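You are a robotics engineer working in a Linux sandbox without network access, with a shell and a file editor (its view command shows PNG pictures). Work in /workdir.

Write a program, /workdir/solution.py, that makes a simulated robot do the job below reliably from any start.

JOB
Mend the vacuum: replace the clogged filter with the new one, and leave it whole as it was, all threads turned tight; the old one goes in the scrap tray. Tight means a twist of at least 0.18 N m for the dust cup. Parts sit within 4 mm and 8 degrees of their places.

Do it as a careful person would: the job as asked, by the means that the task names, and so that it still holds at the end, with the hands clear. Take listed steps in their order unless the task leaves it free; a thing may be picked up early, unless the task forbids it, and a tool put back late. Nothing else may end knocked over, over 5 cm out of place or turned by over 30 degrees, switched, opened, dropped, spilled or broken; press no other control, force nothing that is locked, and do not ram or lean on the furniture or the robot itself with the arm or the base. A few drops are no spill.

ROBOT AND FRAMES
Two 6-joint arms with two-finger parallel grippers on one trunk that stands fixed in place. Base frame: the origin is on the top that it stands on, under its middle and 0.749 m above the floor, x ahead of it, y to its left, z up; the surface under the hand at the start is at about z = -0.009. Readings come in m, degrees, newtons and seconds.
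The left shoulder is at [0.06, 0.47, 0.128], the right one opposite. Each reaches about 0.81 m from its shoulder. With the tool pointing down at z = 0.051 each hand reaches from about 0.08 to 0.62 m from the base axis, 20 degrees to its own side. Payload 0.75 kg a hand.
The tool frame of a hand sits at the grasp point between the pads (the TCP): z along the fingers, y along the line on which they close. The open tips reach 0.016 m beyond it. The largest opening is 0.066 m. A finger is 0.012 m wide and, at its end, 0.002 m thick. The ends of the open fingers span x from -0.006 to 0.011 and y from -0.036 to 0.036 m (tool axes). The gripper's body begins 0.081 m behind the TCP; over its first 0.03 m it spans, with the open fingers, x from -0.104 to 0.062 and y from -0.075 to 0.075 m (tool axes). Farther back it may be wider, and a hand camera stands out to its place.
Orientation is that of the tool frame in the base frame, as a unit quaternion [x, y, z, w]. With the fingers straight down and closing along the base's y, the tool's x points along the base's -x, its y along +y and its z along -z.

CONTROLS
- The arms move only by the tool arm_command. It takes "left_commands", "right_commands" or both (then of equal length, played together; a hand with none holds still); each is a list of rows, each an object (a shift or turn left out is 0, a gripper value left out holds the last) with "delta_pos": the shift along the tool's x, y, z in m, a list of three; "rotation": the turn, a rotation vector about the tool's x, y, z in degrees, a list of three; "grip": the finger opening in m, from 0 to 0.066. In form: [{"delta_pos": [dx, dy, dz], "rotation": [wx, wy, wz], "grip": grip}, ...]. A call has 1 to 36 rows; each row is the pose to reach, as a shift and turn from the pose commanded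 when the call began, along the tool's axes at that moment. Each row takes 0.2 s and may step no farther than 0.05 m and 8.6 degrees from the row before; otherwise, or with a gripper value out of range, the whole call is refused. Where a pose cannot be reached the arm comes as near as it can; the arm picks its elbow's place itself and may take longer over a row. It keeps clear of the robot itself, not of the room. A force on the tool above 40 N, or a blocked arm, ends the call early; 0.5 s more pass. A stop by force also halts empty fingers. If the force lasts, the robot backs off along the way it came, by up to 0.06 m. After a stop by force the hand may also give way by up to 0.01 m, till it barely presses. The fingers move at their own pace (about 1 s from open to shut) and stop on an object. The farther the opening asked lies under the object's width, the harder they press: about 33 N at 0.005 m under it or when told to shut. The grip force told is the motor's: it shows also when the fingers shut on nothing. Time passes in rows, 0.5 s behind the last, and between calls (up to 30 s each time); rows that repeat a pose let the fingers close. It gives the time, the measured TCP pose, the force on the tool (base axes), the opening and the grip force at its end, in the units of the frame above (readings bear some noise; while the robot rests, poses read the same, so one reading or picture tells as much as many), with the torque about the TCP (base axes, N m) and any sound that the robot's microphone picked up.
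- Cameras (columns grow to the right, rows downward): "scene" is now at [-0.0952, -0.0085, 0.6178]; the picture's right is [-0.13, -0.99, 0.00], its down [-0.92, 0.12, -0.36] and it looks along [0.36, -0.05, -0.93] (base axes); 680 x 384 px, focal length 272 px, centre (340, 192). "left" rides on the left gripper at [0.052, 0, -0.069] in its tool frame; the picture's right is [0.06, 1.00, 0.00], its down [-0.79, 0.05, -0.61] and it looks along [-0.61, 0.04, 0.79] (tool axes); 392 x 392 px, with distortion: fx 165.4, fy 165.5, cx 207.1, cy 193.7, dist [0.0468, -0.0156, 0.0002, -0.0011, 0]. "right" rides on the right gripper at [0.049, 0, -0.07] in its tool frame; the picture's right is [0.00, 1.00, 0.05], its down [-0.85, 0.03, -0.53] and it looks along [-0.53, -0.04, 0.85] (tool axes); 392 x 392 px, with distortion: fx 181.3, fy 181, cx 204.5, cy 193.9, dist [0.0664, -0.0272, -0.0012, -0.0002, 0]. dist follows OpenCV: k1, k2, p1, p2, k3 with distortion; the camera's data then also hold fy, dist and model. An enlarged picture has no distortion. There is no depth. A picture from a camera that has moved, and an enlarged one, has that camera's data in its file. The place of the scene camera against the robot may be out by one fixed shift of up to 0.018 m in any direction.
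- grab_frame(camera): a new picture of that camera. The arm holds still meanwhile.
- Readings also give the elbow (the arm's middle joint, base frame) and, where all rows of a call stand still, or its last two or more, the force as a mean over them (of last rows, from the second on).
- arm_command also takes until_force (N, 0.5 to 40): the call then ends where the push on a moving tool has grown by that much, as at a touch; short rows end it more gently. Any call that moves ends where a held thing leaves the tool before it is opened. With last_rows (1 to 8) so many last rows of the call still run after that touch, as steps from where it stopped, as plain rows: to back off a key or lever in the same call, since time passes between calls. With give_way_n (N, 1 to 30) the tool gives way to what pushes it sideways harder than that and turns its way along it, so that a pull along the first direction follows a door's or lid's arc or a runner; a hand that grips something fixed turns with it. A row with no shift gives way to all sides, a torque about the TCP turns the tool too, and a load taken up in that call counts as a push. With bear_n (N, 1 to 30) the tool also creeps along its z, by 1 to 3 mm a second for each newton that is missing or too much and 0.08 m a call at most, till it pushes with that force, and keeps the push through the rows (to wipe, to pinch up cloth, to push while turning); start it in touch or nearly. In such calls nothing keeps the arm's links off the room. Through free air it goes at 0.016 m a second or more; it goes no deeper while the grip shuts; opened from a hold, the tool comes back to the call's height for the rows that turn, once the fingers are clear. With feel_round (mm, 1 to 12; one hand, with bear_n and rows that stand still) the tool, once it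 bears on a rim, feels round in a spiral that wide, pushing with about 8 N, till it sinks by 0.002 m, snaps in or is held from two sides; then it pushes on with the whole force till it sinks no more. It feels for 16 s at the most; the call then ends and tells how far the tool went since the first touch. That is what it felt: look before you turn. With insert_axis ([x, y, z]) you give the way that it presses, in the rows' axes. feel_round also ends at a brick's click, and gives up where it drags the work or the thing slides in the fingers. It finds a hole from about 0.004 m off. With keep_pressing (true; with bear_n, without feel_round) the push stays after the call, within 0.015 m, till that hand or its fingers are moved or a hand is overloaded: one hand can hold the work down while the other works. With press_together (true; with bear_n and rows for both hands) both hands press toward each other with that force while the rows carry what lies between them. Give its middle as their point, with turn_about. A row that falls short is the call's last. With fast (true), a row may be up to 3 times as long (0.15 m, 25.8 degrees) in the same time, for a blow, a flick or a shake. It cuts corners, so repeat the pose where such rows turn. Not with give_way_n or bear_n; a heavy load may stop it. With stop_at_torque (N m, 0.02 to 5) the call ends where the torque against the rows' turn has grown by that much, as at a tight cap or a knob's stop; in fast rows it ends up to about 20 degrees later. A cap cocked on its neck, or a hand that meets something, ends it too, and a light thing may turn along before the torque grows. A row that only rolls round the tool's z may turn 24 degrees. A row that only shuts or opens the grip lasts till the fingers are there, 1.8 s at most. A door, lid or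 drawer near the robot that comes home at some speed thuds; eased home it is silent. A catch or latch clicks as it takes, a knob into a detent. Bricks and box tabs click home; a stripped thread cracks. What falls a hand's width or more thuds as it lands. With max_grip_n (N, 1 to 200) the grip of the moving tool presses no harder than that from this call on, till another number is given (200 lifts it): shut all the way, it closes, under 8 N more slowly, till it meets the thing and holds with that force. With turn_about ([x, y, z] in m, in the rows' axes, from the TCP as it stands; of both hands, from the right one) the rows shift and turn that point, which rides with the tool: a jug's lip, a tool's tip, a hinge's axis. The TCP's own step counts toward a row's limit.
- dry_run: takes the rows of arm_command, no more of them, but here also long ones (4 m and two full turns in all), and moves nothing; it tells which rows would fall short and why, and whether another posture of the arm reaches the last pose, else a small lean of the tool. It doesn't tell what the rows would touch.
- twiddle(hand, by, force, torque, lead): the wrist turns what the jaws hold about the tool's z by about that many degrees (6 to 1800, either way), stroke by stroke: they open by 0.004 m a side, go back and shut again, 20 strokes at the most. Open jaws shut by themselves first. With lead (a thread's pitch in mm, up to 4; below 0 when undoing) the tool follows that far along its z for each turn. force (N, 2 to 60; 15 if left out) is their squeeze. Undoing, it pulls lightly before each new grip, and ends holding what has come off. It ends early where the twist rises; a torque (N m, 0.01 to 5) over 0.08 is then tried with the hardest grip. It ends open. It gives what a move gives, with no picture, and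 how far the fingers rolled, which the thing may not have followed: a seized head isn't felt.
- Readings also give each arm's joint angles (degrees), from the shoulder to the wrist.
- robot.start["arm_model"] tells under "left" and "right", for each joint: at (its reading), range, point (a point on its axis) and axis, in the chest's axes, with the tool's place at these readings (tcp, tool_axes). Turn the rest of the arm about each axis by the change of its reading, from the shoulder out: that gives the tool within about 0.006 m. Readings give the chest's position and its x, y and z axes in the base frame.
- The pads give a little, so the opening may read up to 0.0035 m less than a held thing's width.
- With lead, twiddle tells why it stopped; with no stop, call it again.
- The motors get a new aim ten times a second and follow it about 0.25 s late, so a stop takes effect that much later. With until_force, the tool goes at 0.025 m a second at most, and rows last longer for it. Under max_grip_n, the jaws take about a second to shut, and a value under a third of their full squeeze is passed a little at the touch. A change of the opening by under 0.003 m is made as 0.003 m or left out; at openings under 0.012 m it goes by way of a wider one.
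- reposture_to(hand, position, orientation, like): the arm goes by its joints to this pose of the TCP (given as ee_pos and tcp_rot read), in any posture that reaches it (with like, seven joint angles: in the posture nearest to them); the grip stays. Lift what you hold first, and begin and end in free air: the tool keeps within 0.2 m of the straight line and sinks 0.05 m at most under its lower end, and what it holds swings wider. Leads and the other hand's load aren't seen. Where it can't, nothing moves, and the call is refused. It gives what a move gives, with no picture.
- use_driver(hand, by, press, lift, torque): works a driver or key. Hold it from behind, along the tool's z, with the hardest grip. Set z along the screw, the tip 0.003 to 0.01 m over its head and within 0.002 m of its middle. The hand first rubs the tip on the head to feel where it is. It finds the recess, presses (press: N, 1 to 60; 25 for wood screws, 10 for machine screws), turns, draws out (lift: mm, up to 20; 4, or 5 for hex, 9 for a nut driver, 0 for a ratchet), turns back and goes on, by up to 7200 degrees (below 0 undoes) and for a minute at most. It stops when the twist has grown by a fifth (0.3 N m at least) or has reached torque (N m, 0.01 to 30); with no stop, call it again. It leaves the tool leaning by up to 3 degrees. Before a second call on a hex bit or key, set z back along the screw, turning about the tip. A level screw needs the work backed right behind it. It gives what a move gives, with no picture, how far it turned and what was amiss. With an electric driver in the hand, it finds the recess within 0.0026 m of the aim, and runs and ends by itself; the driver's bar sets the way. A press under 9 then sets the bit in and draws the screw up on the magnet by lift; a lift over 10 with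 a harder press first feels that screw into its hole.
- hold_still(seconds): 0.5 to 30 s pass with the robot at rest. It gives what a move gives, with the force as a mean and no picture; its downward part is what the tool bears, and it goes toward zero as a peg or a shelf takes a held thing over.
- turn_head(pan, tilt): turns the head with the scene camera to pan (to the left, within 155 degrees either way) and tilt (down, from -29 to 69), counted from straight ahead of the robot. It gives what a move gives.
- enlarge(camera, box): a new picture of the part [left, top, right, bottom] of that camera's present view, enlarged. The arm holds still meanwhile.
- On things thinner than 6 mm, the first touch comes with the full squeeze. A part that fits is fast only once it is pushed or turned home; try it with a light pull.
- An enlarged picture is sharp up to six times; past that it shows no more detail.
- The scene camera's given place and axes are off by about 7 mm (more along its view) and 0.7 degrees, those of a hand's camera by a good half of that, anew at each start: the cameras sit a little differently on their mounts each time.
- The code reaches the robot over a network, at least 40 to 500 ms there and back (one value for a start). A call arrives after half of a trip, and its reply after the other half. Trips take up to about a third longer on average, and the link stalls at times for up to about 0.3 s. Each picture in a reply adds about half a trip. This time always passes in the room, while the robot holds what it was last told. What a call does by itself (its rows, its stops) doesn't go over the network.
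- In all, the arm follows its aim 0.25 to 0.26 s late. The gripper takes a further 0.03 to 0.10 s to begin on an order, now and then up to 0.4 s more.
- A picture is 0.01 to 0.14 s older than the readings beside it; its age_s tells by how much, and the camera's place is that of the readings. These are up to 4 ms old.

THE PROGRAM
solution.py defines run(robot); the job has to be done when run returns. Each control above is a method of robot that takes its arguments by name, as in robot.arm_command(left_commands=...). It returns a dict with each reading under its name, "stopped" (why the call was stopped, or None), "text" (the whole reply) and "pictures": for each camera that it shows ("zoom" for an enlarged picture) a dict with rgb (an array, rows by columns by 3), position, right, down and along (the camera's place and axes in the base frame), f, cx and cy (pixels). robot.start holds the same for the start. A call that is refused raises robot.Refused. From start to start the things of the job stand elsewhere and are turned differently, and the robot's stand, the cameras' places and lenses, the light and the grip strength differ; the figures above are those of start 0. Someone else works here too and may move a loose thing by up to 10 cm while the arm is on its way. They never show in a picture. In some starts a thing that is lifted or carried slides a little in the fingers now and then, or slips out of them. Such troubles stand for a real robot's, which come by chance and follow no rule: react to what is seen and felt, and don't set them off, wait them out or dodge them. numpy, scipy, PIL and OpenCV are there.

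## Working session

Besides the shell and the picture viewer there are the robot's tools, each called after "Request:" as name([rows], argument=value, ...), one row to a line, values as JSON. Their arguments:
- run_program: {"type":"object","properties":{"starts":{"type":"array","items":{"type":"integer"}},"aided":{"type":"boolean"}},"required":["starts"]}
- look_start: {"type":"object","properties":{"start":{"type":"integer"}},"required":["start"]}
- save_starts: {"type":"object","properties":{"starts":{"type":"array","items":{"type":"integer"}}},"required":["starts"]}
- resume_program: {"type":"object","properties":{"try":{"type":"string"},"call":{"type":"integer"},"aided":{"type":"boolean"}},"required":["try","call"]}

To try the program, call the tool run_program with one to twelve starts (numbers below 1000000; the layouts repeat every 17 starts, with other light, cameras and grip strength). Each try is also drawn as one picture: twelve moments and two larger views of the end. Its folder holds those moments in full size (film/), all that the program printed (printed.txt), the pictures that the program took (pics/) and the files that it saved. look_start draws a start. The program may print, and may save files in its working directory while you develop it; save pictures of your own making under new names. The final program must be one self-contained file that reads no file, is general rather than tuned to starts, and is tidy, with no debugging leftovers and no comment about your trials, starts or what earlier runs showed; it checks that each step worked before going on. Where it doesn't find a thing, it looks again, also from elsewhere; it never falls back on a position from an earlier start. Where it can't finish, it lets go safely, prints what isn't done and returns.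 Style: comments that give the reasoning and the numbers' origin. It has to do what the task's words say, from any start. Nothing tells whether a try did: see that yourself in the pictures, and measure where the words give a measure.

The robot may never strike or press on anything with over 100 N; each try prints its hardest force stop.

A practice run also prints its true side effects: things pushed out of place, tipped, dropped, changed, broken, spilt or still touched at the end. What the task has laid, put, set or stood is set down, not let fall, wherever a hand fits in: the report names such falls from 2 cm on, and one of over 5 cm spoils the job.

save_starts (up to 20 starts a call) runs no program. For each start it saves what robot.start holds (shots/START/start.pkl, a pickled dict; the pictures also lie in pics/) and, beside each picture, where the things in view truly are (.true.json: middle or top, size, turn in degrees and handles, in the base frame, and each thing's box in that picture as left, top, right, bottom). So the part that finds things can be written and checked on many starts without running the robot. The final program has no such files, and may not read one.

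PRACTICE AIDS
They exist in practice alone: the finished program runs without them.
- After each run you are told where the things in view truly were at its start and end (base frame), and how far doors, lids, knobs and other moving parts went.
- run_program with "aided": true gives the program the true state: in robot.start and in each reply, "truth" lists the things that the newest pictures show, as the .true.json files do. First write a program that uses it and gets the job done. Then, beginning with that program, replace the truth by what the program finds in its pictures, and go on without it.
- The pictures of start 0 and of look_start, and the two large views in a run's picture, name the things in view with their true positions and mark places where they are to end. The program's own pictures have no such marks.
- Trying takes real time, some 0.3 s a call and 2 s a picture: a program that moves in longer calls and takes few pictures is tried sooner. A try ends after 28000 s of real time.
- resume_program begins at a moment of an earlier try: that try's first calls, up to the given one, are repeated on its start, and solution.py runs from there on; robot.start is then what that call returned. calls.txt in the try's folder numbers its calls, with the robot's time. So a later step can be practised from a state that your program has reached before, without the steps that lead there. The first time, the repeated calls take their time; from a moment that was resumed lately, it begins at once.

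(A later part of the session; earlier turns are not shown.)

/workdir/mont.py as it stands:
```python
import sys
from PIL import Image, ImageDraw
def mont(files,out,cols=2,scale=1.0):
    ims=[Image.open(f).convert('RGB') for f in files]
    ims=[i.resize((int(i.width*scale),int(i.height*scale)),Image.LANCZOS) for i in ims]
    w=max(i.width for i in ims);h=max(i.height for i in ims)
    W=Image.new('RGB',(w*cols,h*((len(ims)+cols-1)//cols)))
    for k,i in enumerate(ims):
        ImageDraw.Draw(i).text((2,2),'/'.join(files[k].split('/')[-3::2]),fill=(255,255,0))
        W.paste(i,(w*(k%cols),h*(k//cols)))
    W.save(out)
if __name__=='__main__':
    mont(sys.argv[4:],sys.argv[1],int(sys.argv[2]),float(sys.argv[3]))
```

```bash
cd /workdir && cat dev/vis.py dev/arm.py dev/e9.py
```

```text
import cv2
def unit(v): return np.asarray(v,float)/np.linalg.norm(v)
class View:
    def __init__(s,P):
        s.rgb=np.asarray(P['rgb']); s.C=np.array(P['position'],float)
        u,_,vt=np.linalg.svd(np.array([P['right'],P['down'],P['along']],float)); s.M=u@vt
        s.f=P['f']; s.c=np.array([P['cx'],P['cy']])-0.5
        s.img=cv2.GaussianBlur(np.sqrt(s.rgb.astype(np.float32)+8)*16,(0,0),1.0)
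    def px(s,P):
        d=(np.asarray(P)-s.C)@s.M.T
        return s.c+s.f*d[...,:2]/np.maximum(d[...,2:],1e-3)
    def ray(s,uv):
        d=np.concatenate([(np.asarray(uv,float)-s.c)/s.f,np.ones(np.shape(uv)[:-1]+(1,))],-1)@s.M
        return d/np.linalg.norm(d,axis=-1,keepdims=True)
    def at(s,uv,img=None):
        uv=np.asarray(uv,np.float32); m=uv.reshape(uv.shape[0],-1,2)
        return cv2.remap(s.img if img is None else img,m,None,cv2.INTER_LINEAR,borderMode=cv2.BORDER_REPLICATE).reshape(uv.shape[:-1]+(-1,))
def outline(v,sh,o,a,k,n=90):
    """rows: r,z,angle,kind(0 ring,1 wall),id"""
    c=(v.C-o)/(k*1e-3); cz=c@a; cr=np.linalg.norm(c-cz*a)
    out=[]
    for i,(r,z) in enumerate(sh['rings']):
        m=max(24,int(n*r/26)); out+=[(r,z,t,0,i) for t in (np.arange(m)+.5)*2*np.pi/m]
    for i,(r,z0,z1) in enumerate(sh['walls']):
        if cr>r*1.05:
            out+=[(r,z,sg,1,100+i) for z in np.arange(z0,z1,2.0) for sg in(-1,1)]
    S=np.array(out); t=np.where(S[:,3]>0,S[:,2]*np.arccos(np.minimum(S[:,0]/cr,1)),S[:,2])
    p=np.c_[S[:,0]*np.cos(t),S[:,0]*np.sin(t),S[:,1]]; d=np.array([cr,0,cz])-p; d/=np.linalg.norm(d,axis=1,keepdims=True)
    q=p[:,None]+d[:,None]*np.geomspace(1.5,200,60)[None,:,None]; pr=np.array(sh['solid'],float)
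    hid=(np.hypot(q[...,0],q[...,1])<np.interp(q[...,2],pr[:,1],pr[:,0],left=0,right=0)-0.15).any(1)
    return S[~hid]
def place(v,S,o,a,k):
    c=v.C-o; e1=c-(c@a)*a; cr=np.linalg.norm(e1); e1/=cr; e2=np.cross(a,e1); r=S[:,:1]*k*1e-3
    t=np.where(S[:,3:4]>0,S[:,2:3]*np.arccos(np.minimum(r/cr,1)),S[:,2:3])
    P=o+S[:,1:2]*k*1e-3*a+r*(np.cos(t)*e1+np.sin(t)*e2)
    T=np.where(S[:,3:4]>0,a*S[:,2:3],-np.sin(t)*e1+np.cos(t)*e2)
    uv=v.px(P); d=v.px(P+1e-4*T)-uv; d/=np.linalg.norm(d,axis=1,keepdims=True)+1e-12
    return P,uv,np.c_[-d[:,1],d[:,0]]
def edges(v,uv,nr,w):
    t=np.arange(-int(w)-2,int(w)+3); tg=np.c_[nr[:,1],-nr[:,0]]
    I=sum(v.at(uv[:,None]+nr[:,None]*t[None,:,None]+tg[:,None]*j) for j in(-3,-1.5,0,1.5,3))/5
    g=np.linalg.norm(I[:,2:]-I[:,:-2],axis=2)/2; t=t[2:-2]; m=g[:,1:-1]
    peak=(m>=g[:,:-2])&(m>=g[:,2:]); sc=peak*m/(m+4)*np.exp(-0.5*(t/(0.7*w))**2); j=sc.argmax(1); i=np.arange(len(uv))
    a,b,c=g[i,j],g[i,j+1],g[i,j+2]
    return t[j]+np.clip(0.5*(a-c)/np.minimum(a-2*b+c,-1e-6),-.5,.5),peak[i,j]*b*b/(b*b+4)
def fit(v,sh,o,a,k,ws=(20,14,10,7,5,4,3,3,2),tilt=5,mask=None):
    o=np.array(o,float); a0=a=unit(a); zc=np.mean([z for r,z in sh['rings']])*k*1e-3
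    for w in ws:
        S=outline(v,sh,o,a,k); P,uv,nr=place(v,S,o,a,k); H,W=v.rgb.shape[:2]
        ok=(uv>3).all(1)&(uv[:,0]<W-4)&(uv[:,1]<H-4)
        if mask is not None: ok&=mask(P)
        S,uv,nr=S[ok],uv[ok],nr[ok]; d,wt=edges(v,uv,nr,w)
        e1=unit(np.cross(a,[1,0.1,0])); e2=np.cross(a,e1)
        def ap(x):
            b=unit(a+np.radians(x[3])*e1+np.radians(x[4])*e2); return o+x[:3]*1e-3+(a-b)*zc,b
        J=np.array([((place(v,S,*ap(np.eye(5)[i]*.01),k)[1]-uv)*nr).sum(1)/.01 for i in range(5)]).T
        x=np.zeros(5); sg=max(0.5,w/4); pr=np.diag([1e-3,1e-3,1e-3,1/tilt**2,1/tilt**2]); x0=np.r_[0,0,0,np.degrees([(a0-a)@e1,(a0-a)@e2])]
        for it in range(6):
            r=d-J@x; ww=wt/(1+(r/(sg*(2 if it<2 else 1)))**2)**2/sg**2/10; Hs=J.T@(J*ww[:,None])+pr; x=np.linalg.solve(Hs,J.T@(ww*d)+pr@x0)
        o,a=ap(x)
    r=d-J@x
    return dict(o=o,a=a,S=S,r=r,wt=wt,uv=uv,nr=nr,d=d,q=np.mean(wt*(abs(r)<1.2)),cov=np.linalg.inv(Hs))
def draw(v,fs,z=2):
    im=cv2.resize((255*(v.rgb/255.)**0.7).astype(np.uint8),None,fx=z,fy=z,interpolation=cv2.INTER_CUBIC)
    for f in fs:
        for uv,n,d,r,w in zip(f['uv'],f['nr'],f['d'],f['r'],f['wt']):
            p=(uv+n*(d-r)+.5)*z-.5; cv2.circle(im,(int(round(p[0])),int(round(p[1]))),1,(0,255,0) if abs(r)<1.2 and w>.4 else (255,0,0),-1)
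    return im
Z=np.array([0,0,1.])
VAC=dict(solid=[(25,0),(26,1.5),(26,144),(8,160),(7,171),(9,182)],rings=[(25.8,2),(26,80),(26,94),(26,141),(26,144),(9,182)],walls=[(26,4,78),(26,82,140)])
def blobs(mask,amin=4):
    n,lab,st,ce=cv2.connectedComponentsWithStats(mask.astype(np.uint8))
    return [np.argwhere(lab==i)[:,::-1].astype(float) for i in 1+np.argsort(-st[1:,4]) if st[i,4]>=amin]
def hsv(v):
    return cv2.cvtColor(cv2.GaussianBlur(v.rgb.astype(np.float32)/255,(0,0),.8),cv2.COLOR_RGB2HSV).transpose(2,0,1)
def top_fit(v,k):
    h,s,b=hsv(v); B=blobs((h>25)&(h<70)&(s>.3)&(b>.45))[0]
    d=v.ray(B.mean(0)); cs=d@v.M[2]; dist=0.009*k*v.f/np.sqrt(len(B)/np.pi*cs**3/abs(d[2]))
    o=v.C+d*dist-Z*.182*k
    f=fit(v,dict(VAC,rings=[(9,182)],walls=[]),o,Z,k,ws=(10,6,4),tilt=.01)
    f=fit(v,dict(VAC,rings=[(9,182),(26,144)],walls=[]),f['o'],Z,k,ws=(25,20,14,10,6,4),tilt=3)
    return fit(v,VAC,f['o'],f['a'],k,ws=(8,6,5,4,3,3,2))
def side_fit(v,o,k):
    f=fit(v,dict(VAC,rings=[(26,80),(25.8,2)],walls=[(26,4,92)]),o,Z,k,ws=(40,30,20,14,10,6),tilt=3)
    return fit(v,VAC,f['o'],f['a'],k,ws=(6,5,4,3,3,2))
class Arm:
    def __init__(s,b,h):
        s.b=b; s.h=h; s.lead=np.array([[-.17,-2.0,-.75,-.22,-.52,-.15],[.17,-.05,.1,.22,.1,.15]]); s.qc=ik(h,*b.cmd[h])
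    def pose(s): return s.b.pose(s.h)
    def q(s): return ik(s.h,*s.pose())
    def jump(s,p,R):
        qc=ik(s.h,np.array(p,float),R)+s.lead.mean(0); r=repost(s.b,s.h,*fk(s.h,qc)); s.qc=qc; return r
    def sync(s): return s.jump(*s.pose())
    def send(s,qs,grip=None,**kw):
        for i in range(0,len(qs),36):
            c,Rc=fk(s.h,s.qc); rows=[]
            for q in qs[i:i+36]:
                p,R=fk(s.h,q); rows.append(dict(delta_pos=(Rc.T@(p-c)).tolist(),rotation=lg(Rc.T@R).tolist()))
            if grip is not None: rows[0]['grip']=grip
            r=s.b.note(s.b.r.arm_command(**{s.h+'_commands':rows},**kw)); s.qc=q; s.b.cmd[s.h]=(p,R)
            if r['stopped'] or 'out of reach' in r['text']:
                s.show('STOP'); s.qc=s.q()+s.lead.mean(0); s.b.cmd[s.h]=fk(s.h,s.qc); break
        return r
    def go(s,p=None,R=None,step=0.02,astep=6,hold=0,**kw):
        p0,R0=s.pose(); p=p0 if p is None else np.array(p,float); R=R0 if R is None else R; s.goal=(p,R)
        w=lg(R0.T@R); n=max(2,int(np.ceil(max(np.linalg.norm(p-p0)/step,np.linalg.norm(w)/astep))))
        ts=np.r_[np.arange(1,n)/n,1-.35/n,1-.1/n,1]; q=s.q(); e=s.qc-q; qs=[]
        for t in ts:
            qn=ik(s.h,p0+t*(p-p0),R0@rv(w*t)); d=qn-q; q=qn
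            e=e+(np.where(d>0,s.lead[1],s.lead[0])-e)*np.minimum(abs(d)/0.04,1); qs.append(q+e)
        return s.send(qs+qs[-1:]*hold,**kw)
    def show(s,tag=''):
        p,R=s.pose(); c,Rc=getattr(s,'goal',(p,R)); L=s.b.last; h=s.h
        print(tag,L['clock'],h[0],np.round(p*1000,1),'e',np.round((p-c)*1000,1),np.round(lg(R@Rc.T),1),'lead',np.round(s.qc-s.q(),2),'F',L[h+'_wrist_force'],'T',L[h+'_torque'],'w',L[h+'_width'],L[h+'_gripper_force'],*[l for l in s.b.extra(L) if 'joints allow' not in l])
    def look(s,p,half,tag=''):
        P=s.b.r.start['pictures'][s.h]; S=s.b.r.start; R0=Rot.from_quat(S[s.h+'_tcp_rot']).as_matrix(); a,R=s.pose()
        w=R0@R.T@(np.array(p)-a)+S[s.h+'_ee_pos']; v=View(P); u=v.px(w); k=min(195,v.f*half/((w-v.C)@v.M[2])); u=np.clip(u,k,391-k)
        return View(s.b.pic(s.h,[u[0]-k,u[1]-k,u[0]+k,u[1]+k],tag))
def scale(b):
    T=b.truth; return (T['vacuum body']['size'][2]+T['dust cup']['size'][2]+T['steel filter cage']['size'][2])/.2371
def align(a): 
    return Rot.align_vectors([a],[Z])[0].as_matrix()
def st(b,*names):
    print('      ',' | '.join('%s %s y%d t%s'%(n.split()[-1],np.round(np.array(b.truth[n]['centre'])*1000).astype(int),b.truth[n]['yaw'],b.truth[n]['tilt']) for n in names or ('vacuum body','dust cup')))
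def main(b):
    for h in SH:
        A=Arm(b,h); p,R=A.pose(); y=bearing(h,p)
        A.go([*(SH[h]+rv([0,0,y])[:,0]*.25)[:2],.33],R,step=.03,astep=7)
        A.go(SH[h]+[.25,0,.202],down(0),step=.03,astep=7)
        p,R=A.pose(); A.look(p+R[:,2]*.003,.055,'finger'); b.grip(h,.03); A.look(p+R[:,2]*.003,.055,'finger')
    b.note(b.r.turn_head(pan=0,tilt=69)); b.pic('scene',tag='full')
    for x in (50,290):
        for y in (0,130): b.pic('scene',[x,y,x+340,y+192],'tile')
    for n,hf in (('vacuum body',.1),('new filter',.06)):
        if n in b.truth: b.zoom(np.array(b.truth[n]['centre'])+Z*.05*(hf>.09),hf,n)
```

```bash
cd /workdir && ls runs/012_start29 runs/012_start29/film && cat runs/012_start29/printed.txt | cut -c1-600 && cat runs/012_start29/calls.txt | cut -c1-300
```

```text
runs/012_start29:
calls.txt
film
film.png
log.pkl
pics
printed.txt
solution.py

runs/012_start29/film:
00_0s.png
01_0s.png
02_6s.png
03_6s.png
04_6s.png
05_11s.png
06_11s.png
07_14s.png
08_14s.png
09_14s.png
10_15s.png
11_15s.png
STOP 10.7 r [ 291.1 -421.5  338.9] e [-18.9  48.5   8.9] [ 1.1 -1.3  0.7] lead [-11.27   2.78  -1.38  -1.17  -1.27 -10.89] F [-1.1, -0.7, -0.1] T [-0.02, 0.32, 0.08] w 0.0661 0.1 stops so far: 1, the hardest at 40 N stopped in row 6 (right hand): the force on the tool passed its limit at 40 N (the readings are from after the stop); the commanded pose is now the measured one
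1 2.9 s arm_command
2 5.7 s arm_command
3 5.9 s enlarge
4 7.2 s arm_command
5 7.4 s enlarge
6 8.9 s arm_command
7 10.7 s arm_command
8 10.9 s enlarge
9 12.3 s arm_command
10 12.4 s enlarge
11 13.8 s turn_head
12 13.9 s grab_frame
13 14.1 s enlarge
14 14.3 s enlarge
15 14.5 s enlarge
16 14.8 s enlarge
17 15.0 s enlarge
18 15.2 s enlarge
```

View /workdir/runs/012_start29/film.png

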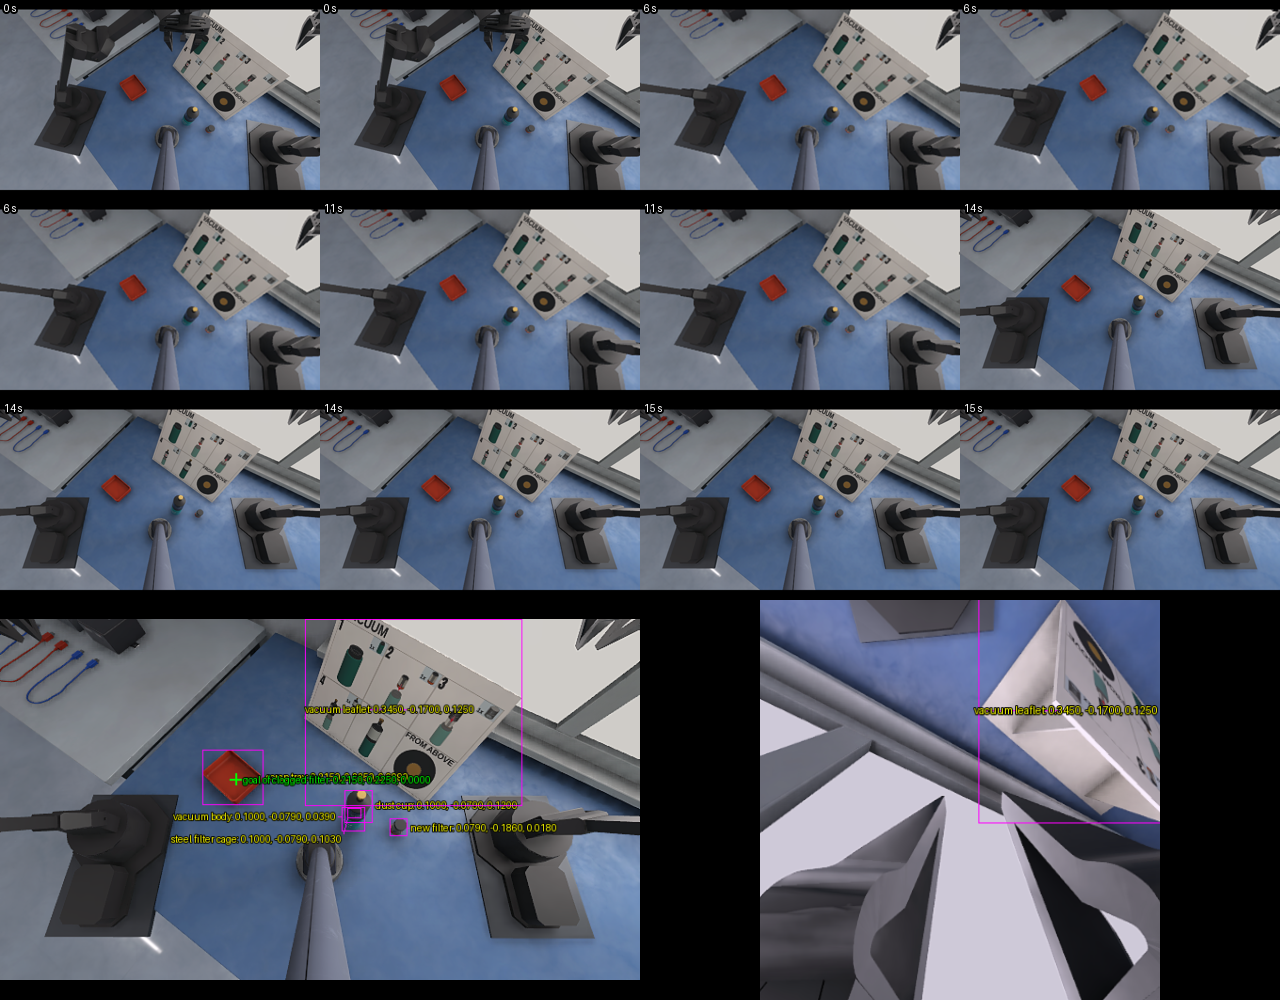

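```bash
cd /workdir && python3 -c "
import pickle,json,numpy as np
for s in range(17):
    S=pickle.load(open(f'shots/{s}/start.pkl','rb'))
    print(s,S['left_ee_pos'],S['right_ee_pos'],S['head pan, tilt'] if 'head pan, tilt' in S else [k for k in S if 'head' in k], S['left_joint angles'],S['right_joint angles'])
"; ls shots/12 shots/12/pics; cat shots/12/pics/*scene.true.json | head -c 3000
```

```text
0 [0.2863, 0.306, 0.3168] [0.3, -0.4696, 0.3259] [-7.4, 68.8] [35.9, -12.6, 0.0, 86.6, 0.0, 106.5, 35.9] [0.1, -19.3, 0.0, 91.0, -0.1, 108.8, -0.3]
1 [0.2862, 0.047, 0.2746] [0.331, -0.2554, 0.277] [4.8, 65.3] [61.8, 32.1, 0.0, 33.5, 0.1, 115.4, 61.7] [38.3, -1.6, 0.0, 82.5, 0.1, 99.7, 38.1]
2 [0.2842, 0.0602, 0.2674] [0.3089, -0.1732, 0.2679] [-10.5, 59.7] [61.3, 26.2, 0.0, 45.0, 0.0, 109.6, 61.3] [50.0, 6.7, 0.0, 74.0, 0.0, 100.1, 49.9]
3 [0.2887, 0.0317, 0.2673] [0.3421, -0.2408, 0.2685] [13.9, 49.9] [62.4, 37.8, 0.0, 24.7, 0.0, 118.3, 62.3] [39.1, 1.9, 0.0, 79.9, 0.0, 98.9, 39.0]
4 [0.3293, 0.1317, 0.2732] [0.3182, -0.1565, 0.2733] [11.0, 65.2] [51.5, 17.0, 0.0, 58.4, 0.1, 105.3, 51.5] [50.5, 10.9, 0.0, 67.1, 0.0, 102.7, 50.5]
5 [0.2879, 0.0395, 0.2565] [0.2854, -0.2102, 0.2828] [8.0, 50.1] [62.1, 31.8, 0.0, 37.8, 0.0, 111.3, 62.0] [49.1, -1.7, 0.0, 81.5, 0.0, 100.7, 49.0]
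6 [0.2895, 0.0277, 0.2709] [0.3226, -0.2662, 0.2697] [-0.8, 56.4] [62.6, 41.9, 0.0, 16.2, 0.0, 122.2, 62.5] [37.8, -4.2, 0.0, 87.0, 0.1, 98.0, 37.6]
7 [0.3002, 0.4695, 0.3252] [0.2784, -0.362, 0.3412] [-0.5, 66.1] [0.1, -19.3, 0.0, 91.0, -0.1, 108.8, -0.2] [26.4, -17.6, 0.0, 86.4, 0.0, 111.7, 26.4]
8 [0.3007, 0.4699, 0.3198] [0.2891, -0.303, 0.3236] [-9.0, 68.8] [0.0, -19.5, 0.0, 92.3, -0.1, 107.8, 0.1] [36.1, -11.5, 0.0, 84.1, 0.0, 107.8, 36.1]
9 [0.287, 0.0479, 0.2746] [0.2949, -0.1965, 0.2803] [-15.0, 68.2] [61.8, 31.5, 0.0, 34.5, 0.0, 114.8, 61.7] [49.3, 1.5, 0.0, 78.2, -0.1, 100.9, 49.3]
10 [0.3963, 0.4704, 0.266] [0.352, -0.4569, 0.2706] [6.9, 56.8] [-0.1, -3.6, 0.0, 86.9, 0.0, 97.3, -0.2] [2.6, -11.9, 0.0, 94.9, 0.0, 97.6, 2.5]
11 [0.3001, 0.4704, 0.3185] [0.3182, -0.3808, 0.3221] [-28.0, 64.0] [-0.2, -19.7, 0.0, 92.7, 0.1, 107.5, -0.2] [19.1, -13.4, 0.0, 86.3, -0.1, 107.7, 19.1]
12 [0.2997, 0.4705, 0.3258] [0.2717, -0.319, 0.341] [18.6, 68.8] [-0.2, -19.3, 0.0, 90.9, 0.1, 108.9, -0.2] [35.6, -14.6, 0.0, 83.7, -0.1, 111.6, 35.5]
13 [0.3965, 0.4711, 0.2967] [0.2777, -0.3602, 0.3022] [-5.3, 60.5] [-0.1, -2.5, 0.0, 79.8, 0.0, 103.5, -0.2] [26.6, -19.8, 0.0, 96.0, 0.1, 104.3, 26.6]
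14 [0.3964, 0.4697, 0.2628] [0.3232, -0.4703, 0.2685] [-3.6, 65.1] [0.1, -3.7, 0.0, 87.7, -0.1, 96.6, -0.1] [0.0, -17.3, 0.0, 100.4, -0.2, 97.5, -0.2]
15 [0.3958, 0.4704, 0.254] [0.3529, -0.2755, 0.257] [-22.5, 53.0] [-0.1, -3.9, 0.0, 89.7, 0.1, 94.9, -0.2] [33.7, -0.8, 0.0, 85.4, -0.1, 96.0, 33.5]
16 [0.2768, 0.0884, 0.3029] [0.2586, -0.1322, 0.3047] [-2.0, 63.1] [60.4, 21.4, 0.0, 45.6, 0.0, 113.7, 60.3] [59.6, 9.5, 0.0, 63.0, -0.1, 108.2, 59.5]
shots/12:
pics
start.pkl

shots/12/pics:
000_left.json
000_left.png
000_left.true.json
000_right.json
000_right.png
000_right.true.json
000_scene.json
000_scene.png
000_scene.true.json
{"time_s": 0.0, "things": [{"name": "vacuum body", "centre": [0.1, -0.078, 0.039], "size": [0.049, 0.049, 0.086], "yaw": -136.0, "tilt": 0, "foot_top_z": [-0.004, 0.082], "box": [396, 209, 422, 235]}, {"name": "new filter", "centre": [0.079, -0.186, 0.018], "size": [0.03, 0.03, 0.043], "yaw": -82.0, "tilt": 0, "foot_top_z": [-0.004, 0.039], "box": [441, 237, 460, 253]}, {"name": "steel filter cage", "centre": [0.1, -0.078, 0.103], "size": [0.036, 0.036, 0.04], "yaw": -136.0, "tilt": 0, "foot_top_z": [0.082, 0.123], "box": [406, 210, 420, 224]}, {"name": "dust cup", "centre": [0.1, -0.078, 0.12], "size": [0.049, 0.049, 0.096], "yaw": -35.0, "tilt": 0, "foot_top_z": [0.072, 0.168], "box": [402, 197, 433, 228]}, {"name": "scrap tray inside", "top": [0.215, 0.225, 0.0], "size": [0.115, 0.088], "yaw": -131.0}, {"name": "vacuum leaflet", "centre": [0.345, -0.17, 0.125], "size": [0.408, 0.187, 0.258], "yaw": -131.0, "tilt": 0, "foot_top_z": [-0.004, 0.254], "box": [388, 10, 628, 232]}, {"name": "scrap tray", "centre": [0.215, 0.225, 0.009], "size": [0.124, 0.098, 0.026], "yaw": -131.0, "tilt": 0, "foot_top_z": [-0.004, 0.022], "box": [281, 126, 332, 178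]}]}
```

```bash
cd /workdir && python3 mont.py /tmp/a.png 3 0.95 $(for s in 0 1 2 3 4 5 6 7 8; do echo shots/$s/pics/000_scene.png; done) && python3 mont.py /tmp/b.png 3 0.95 $(for s in 9 10 11 12 13 14 15 16; do echo shots/$s/pics/000_scene.png; done)
```

```text
(no output)
```

View /tmp/a.png

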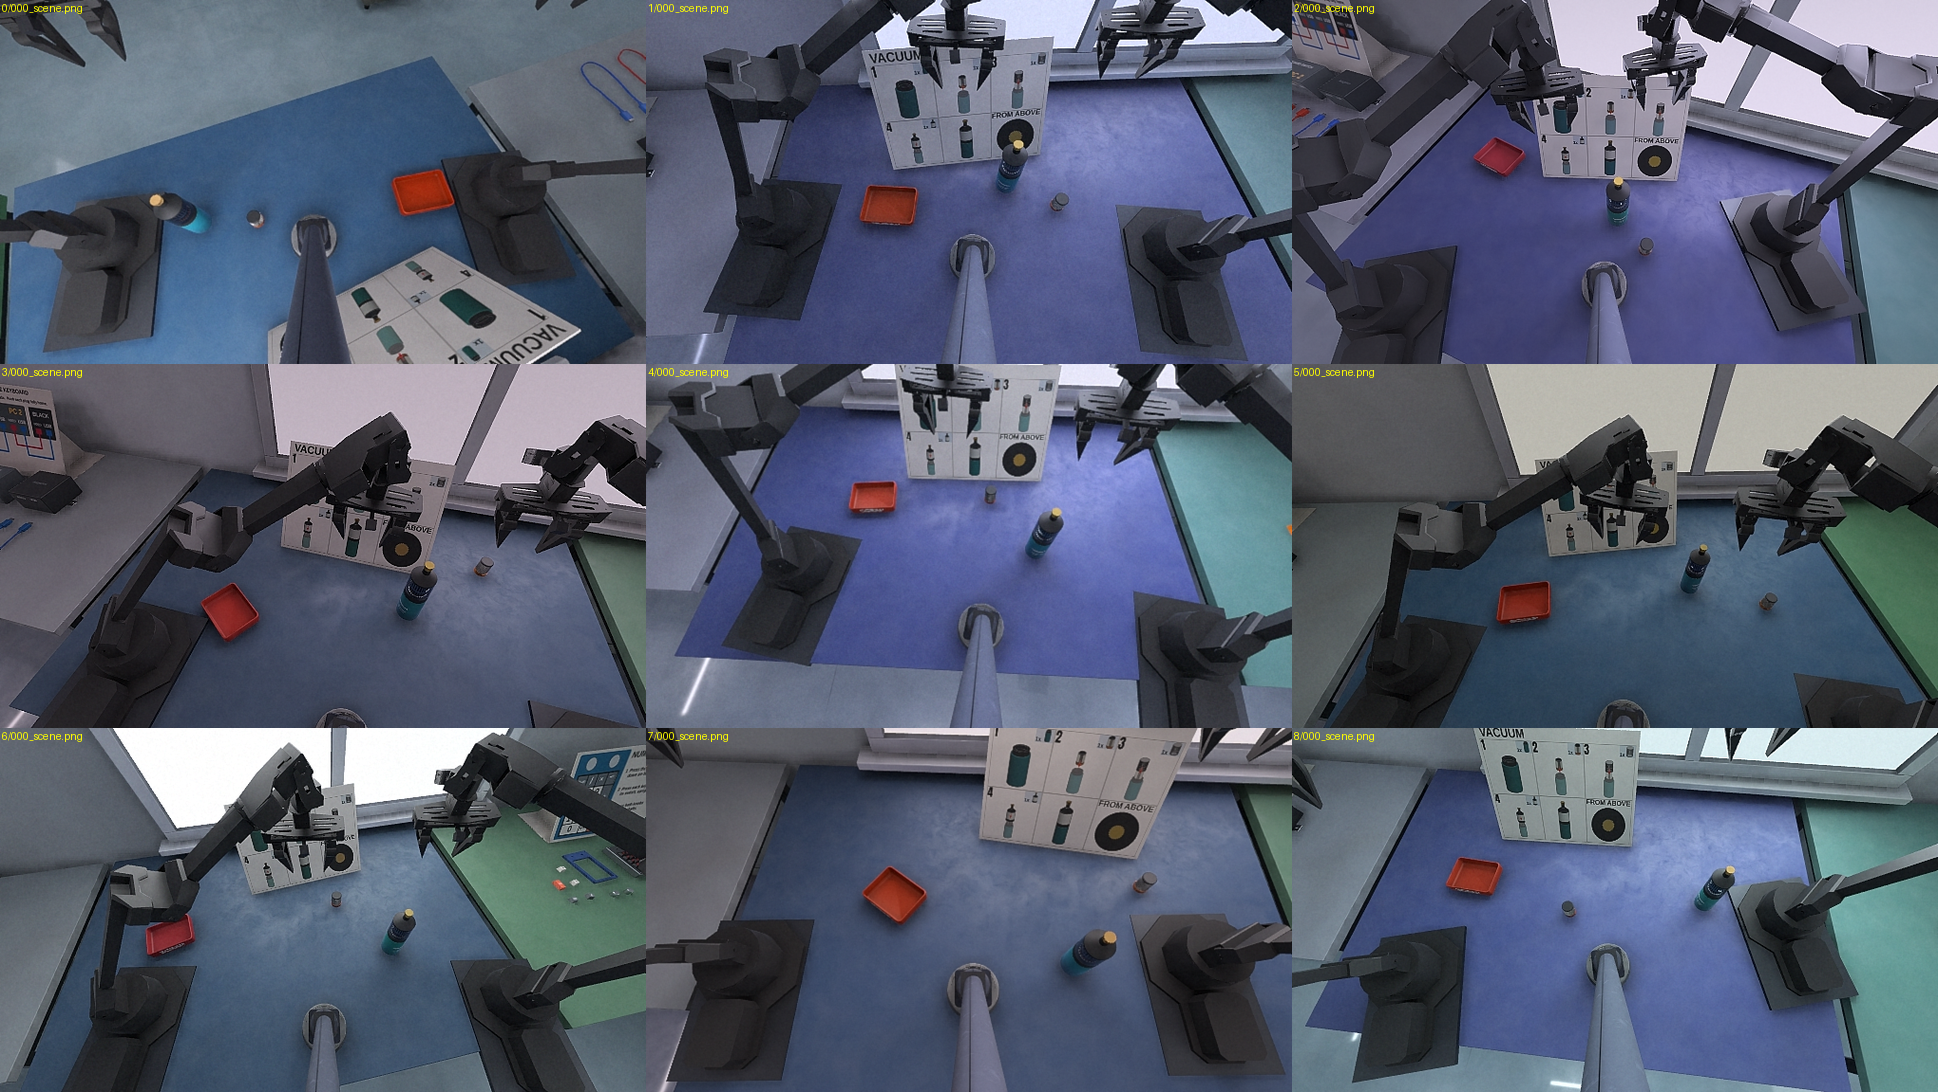

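View /tmp/b.png

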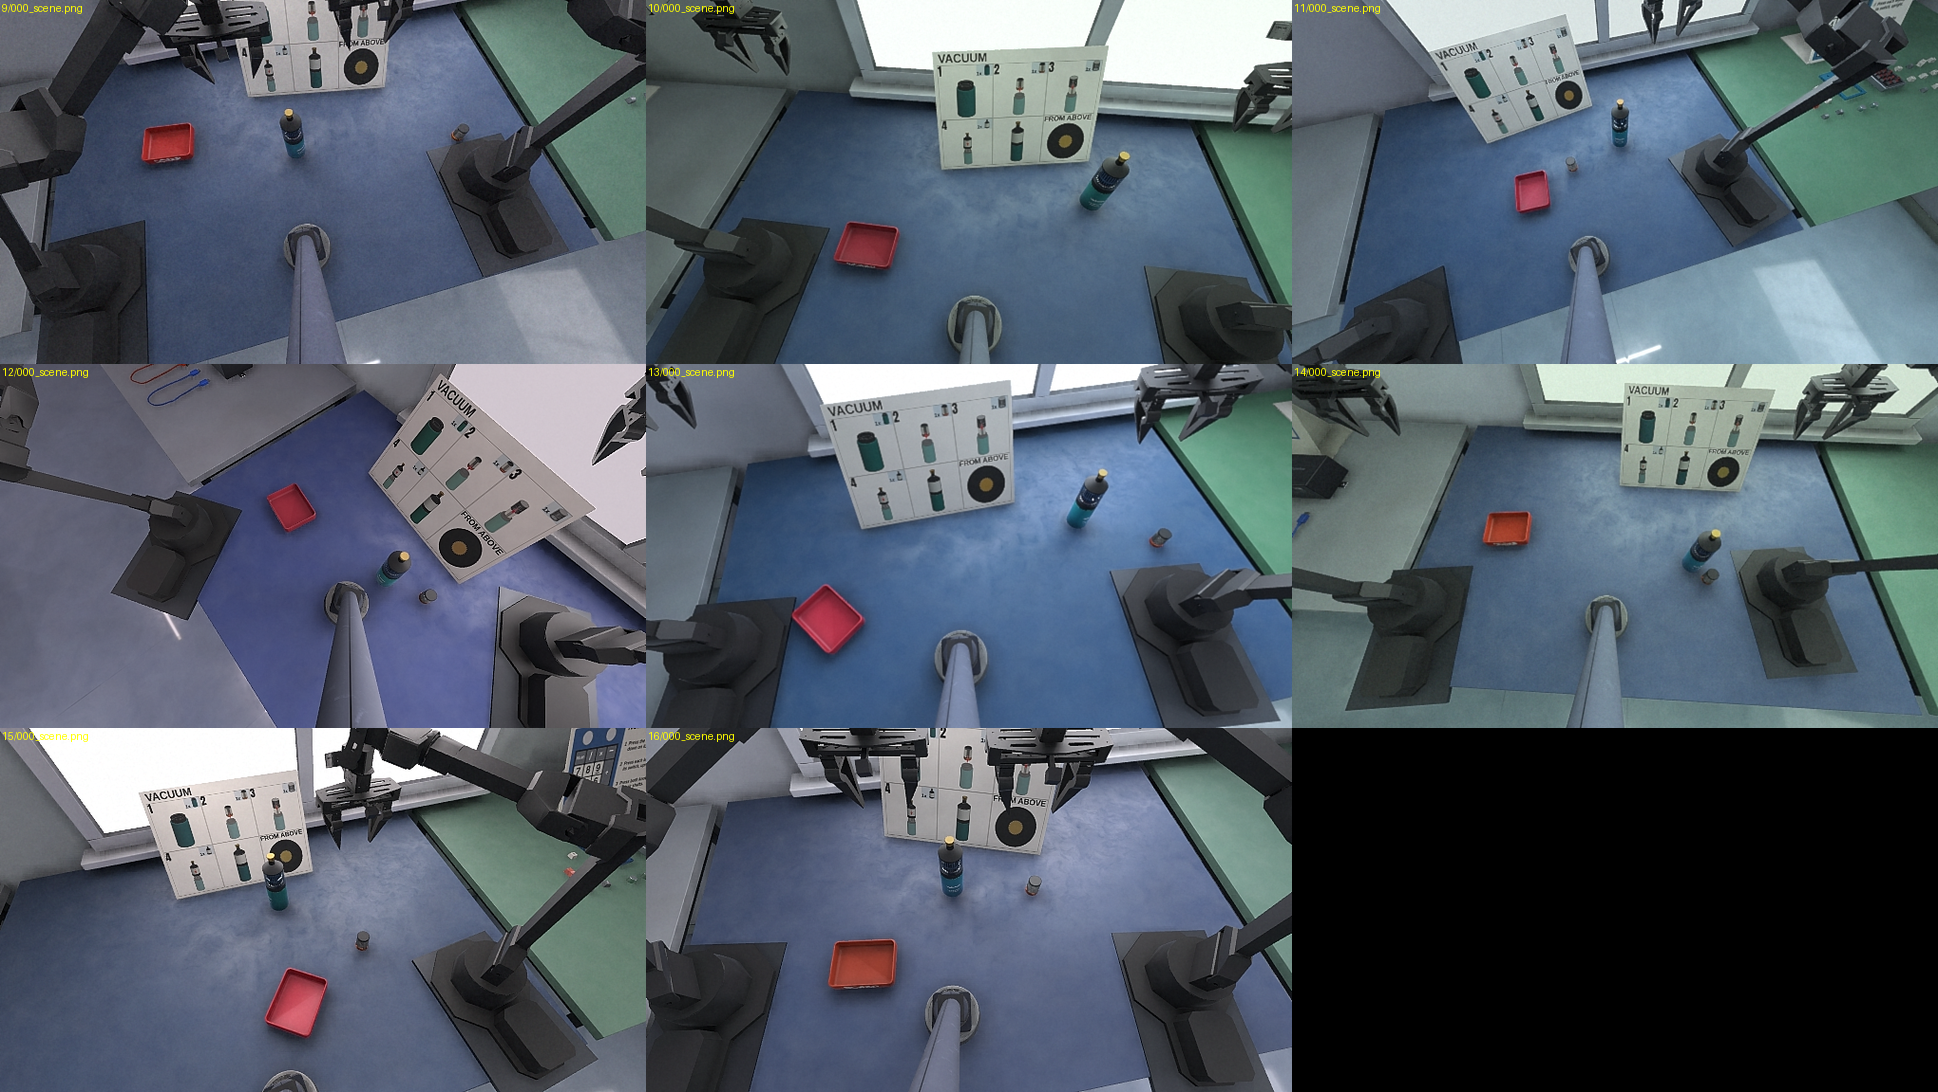

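```bash
cd /workdir && cat > dev/an4.py <<'E'
import pickle,glob,numpy as np,cv2
rows=[]
for d in sorted(glob.glob('runs/012_*'))[:12:3]:
    L=[e for e in pickle.load(open(d+'/log.pkl','rb')) if e['tag']=='finger']
    rows.append(np.hstack([e['pic']['rgb'] for e in L])); print(d,[ (e['read'][e['cam']+'_width'],np.round(e['box'])) for e in L], {k:v for k,v in L[0]['pic'].items() if k!='rgb'})
cv2.imwrite('/tmp/a.png',np.vstack(rows)[...,::-1])
E
python3 dev/an4.py | cut -c1-700; python3 -c "
import pickle
S=pickle.load(open('shots/0/start.pkl','rb'))
print([ (j['range']) for j in S['arm_model']['right']['joints']] if 'joints' in S['arm_model']['right'] else S['arm_model']['right'])"
```

```text
runs/012_start17 [(0.066, array([ 96., 103., 278., 285.])), (0.03, array([ 96., 102., 279., 286.])), (0.066, array([ 79.,  69., 316., 306.])), (0.03, array([ 79.,  68., 319., 307.]))] {'position': array([0.2544, 0.4691, 0.4012]), 'right': array([-0.109 ,  0.9934,  0.0339]), 'down': array([0.7748, 0.0636, 0.629 ]), 'along': array([ 0.6226,  0.0948, -0.7767]), 'f': 325.2, 'cx': 225.5, 'cy': 206.3, 'age_s': 0.039}
runs/012_start20 [(0.0659, array([115., 125., 287., 297.])), (0.03, array([114., 123., 288., 297.])), (0.0659, array([ 80., 107., 301., 327.])), (0.03, array([ 81., 105., 302., 326.]))] {'position': array([0.2554, 0.4674, 0.4043]), 'right': array([-0.0302,  0.9996, -0.0042]), 'down': array([0.8451, 0.0278, 0.5339]), 'along': array([ 0.5337,  0.0126, -0.8455]), 'f': 336.3, 'cx': 190.8, 'cy': 175.8, 'age_s': 0.019}
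runs/012_start24 [(0.066, array([ 87.,  75., 306., 295.])), (0.0299, array([ 85.,  74., 308., 296.])), (0.066, array([ 70.,  73., 301., 304.])), (0.0299, array([ 70.,  73., 301., 304.]))] {'position': array([0.2607, 0.473 , 0.4009]), 'right': array([-0.0266,  0.9987, -0.0451]), 'down': array([0.7607, 0.0494, 0.6473]), 'along': array([ 0.6486, -0.0171, -0.761 ]), 'f': 308.6, 'cx': 200.9, 'cy': 228.8, 'age_s': 0.044}
runs/012_start27 [(0.066, array([113., 111., 307., 304.])), (0.03, array([113., 111., 307., 304.])), (0.066, array([ 68.,  74., 283., 289.])), (0.03, array([ 68.,  71., 283., 286.]))] {'position': array([0.2598, 0.4668, 0.4034]), 'right': array([ 0.0164,  0.9997, -0.0196]), 'down': array([ 0.8482, -0.0036,  0.5297]), 'along': array([ 0.5294, -0.0254, -0.848 ]), 'f': 334.7, 'cx': 180.5, 'cy': 184.1, 'age_s': 0.024}
{'at': [0.1, -19.33, 0.0, 90.97, -0.06, 108.85, -0.27], 'range': [[-175.0, 175.0], [-104.0, 70.0], [0.0, 0.0], [2.0, 178.0], [-175.0, 175.0], [-105.0, 126.0], [-175.0, 175.0]], 'point': [[0.06, -0.47, -0.048], [0.06, -0.47, 0.0], [0.06, -0.47, 0.0], [0.0169, -0.4701, 0.3028], [0.2067, -0.4697, 0.3658], [0.3016, -0.4696, 0.3973], [0.3007, -0.4697, 0.2926]], 'axis': [[0.0, 0.0, 1.0], [-0.0018, 1.0, 0.0], [0.0, 0.0, 0.0], [-0.0018, 1.0, 0.0], [0.9491, 0.0017, 0.315], [-0.0015, 1.0, -0.0009], [-0.0085, -0.0009, -1.0]], 'slides': [False, False, False, False, False, False, False], 'tcp': [0.3, -0.4697, 0.1976], 'tool_axes': [[-1.0, -0.0054, 0.0077], [-0.0054, 1.0, -0.0009], [-0.0077, -0.0009, -1.0]]}
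```

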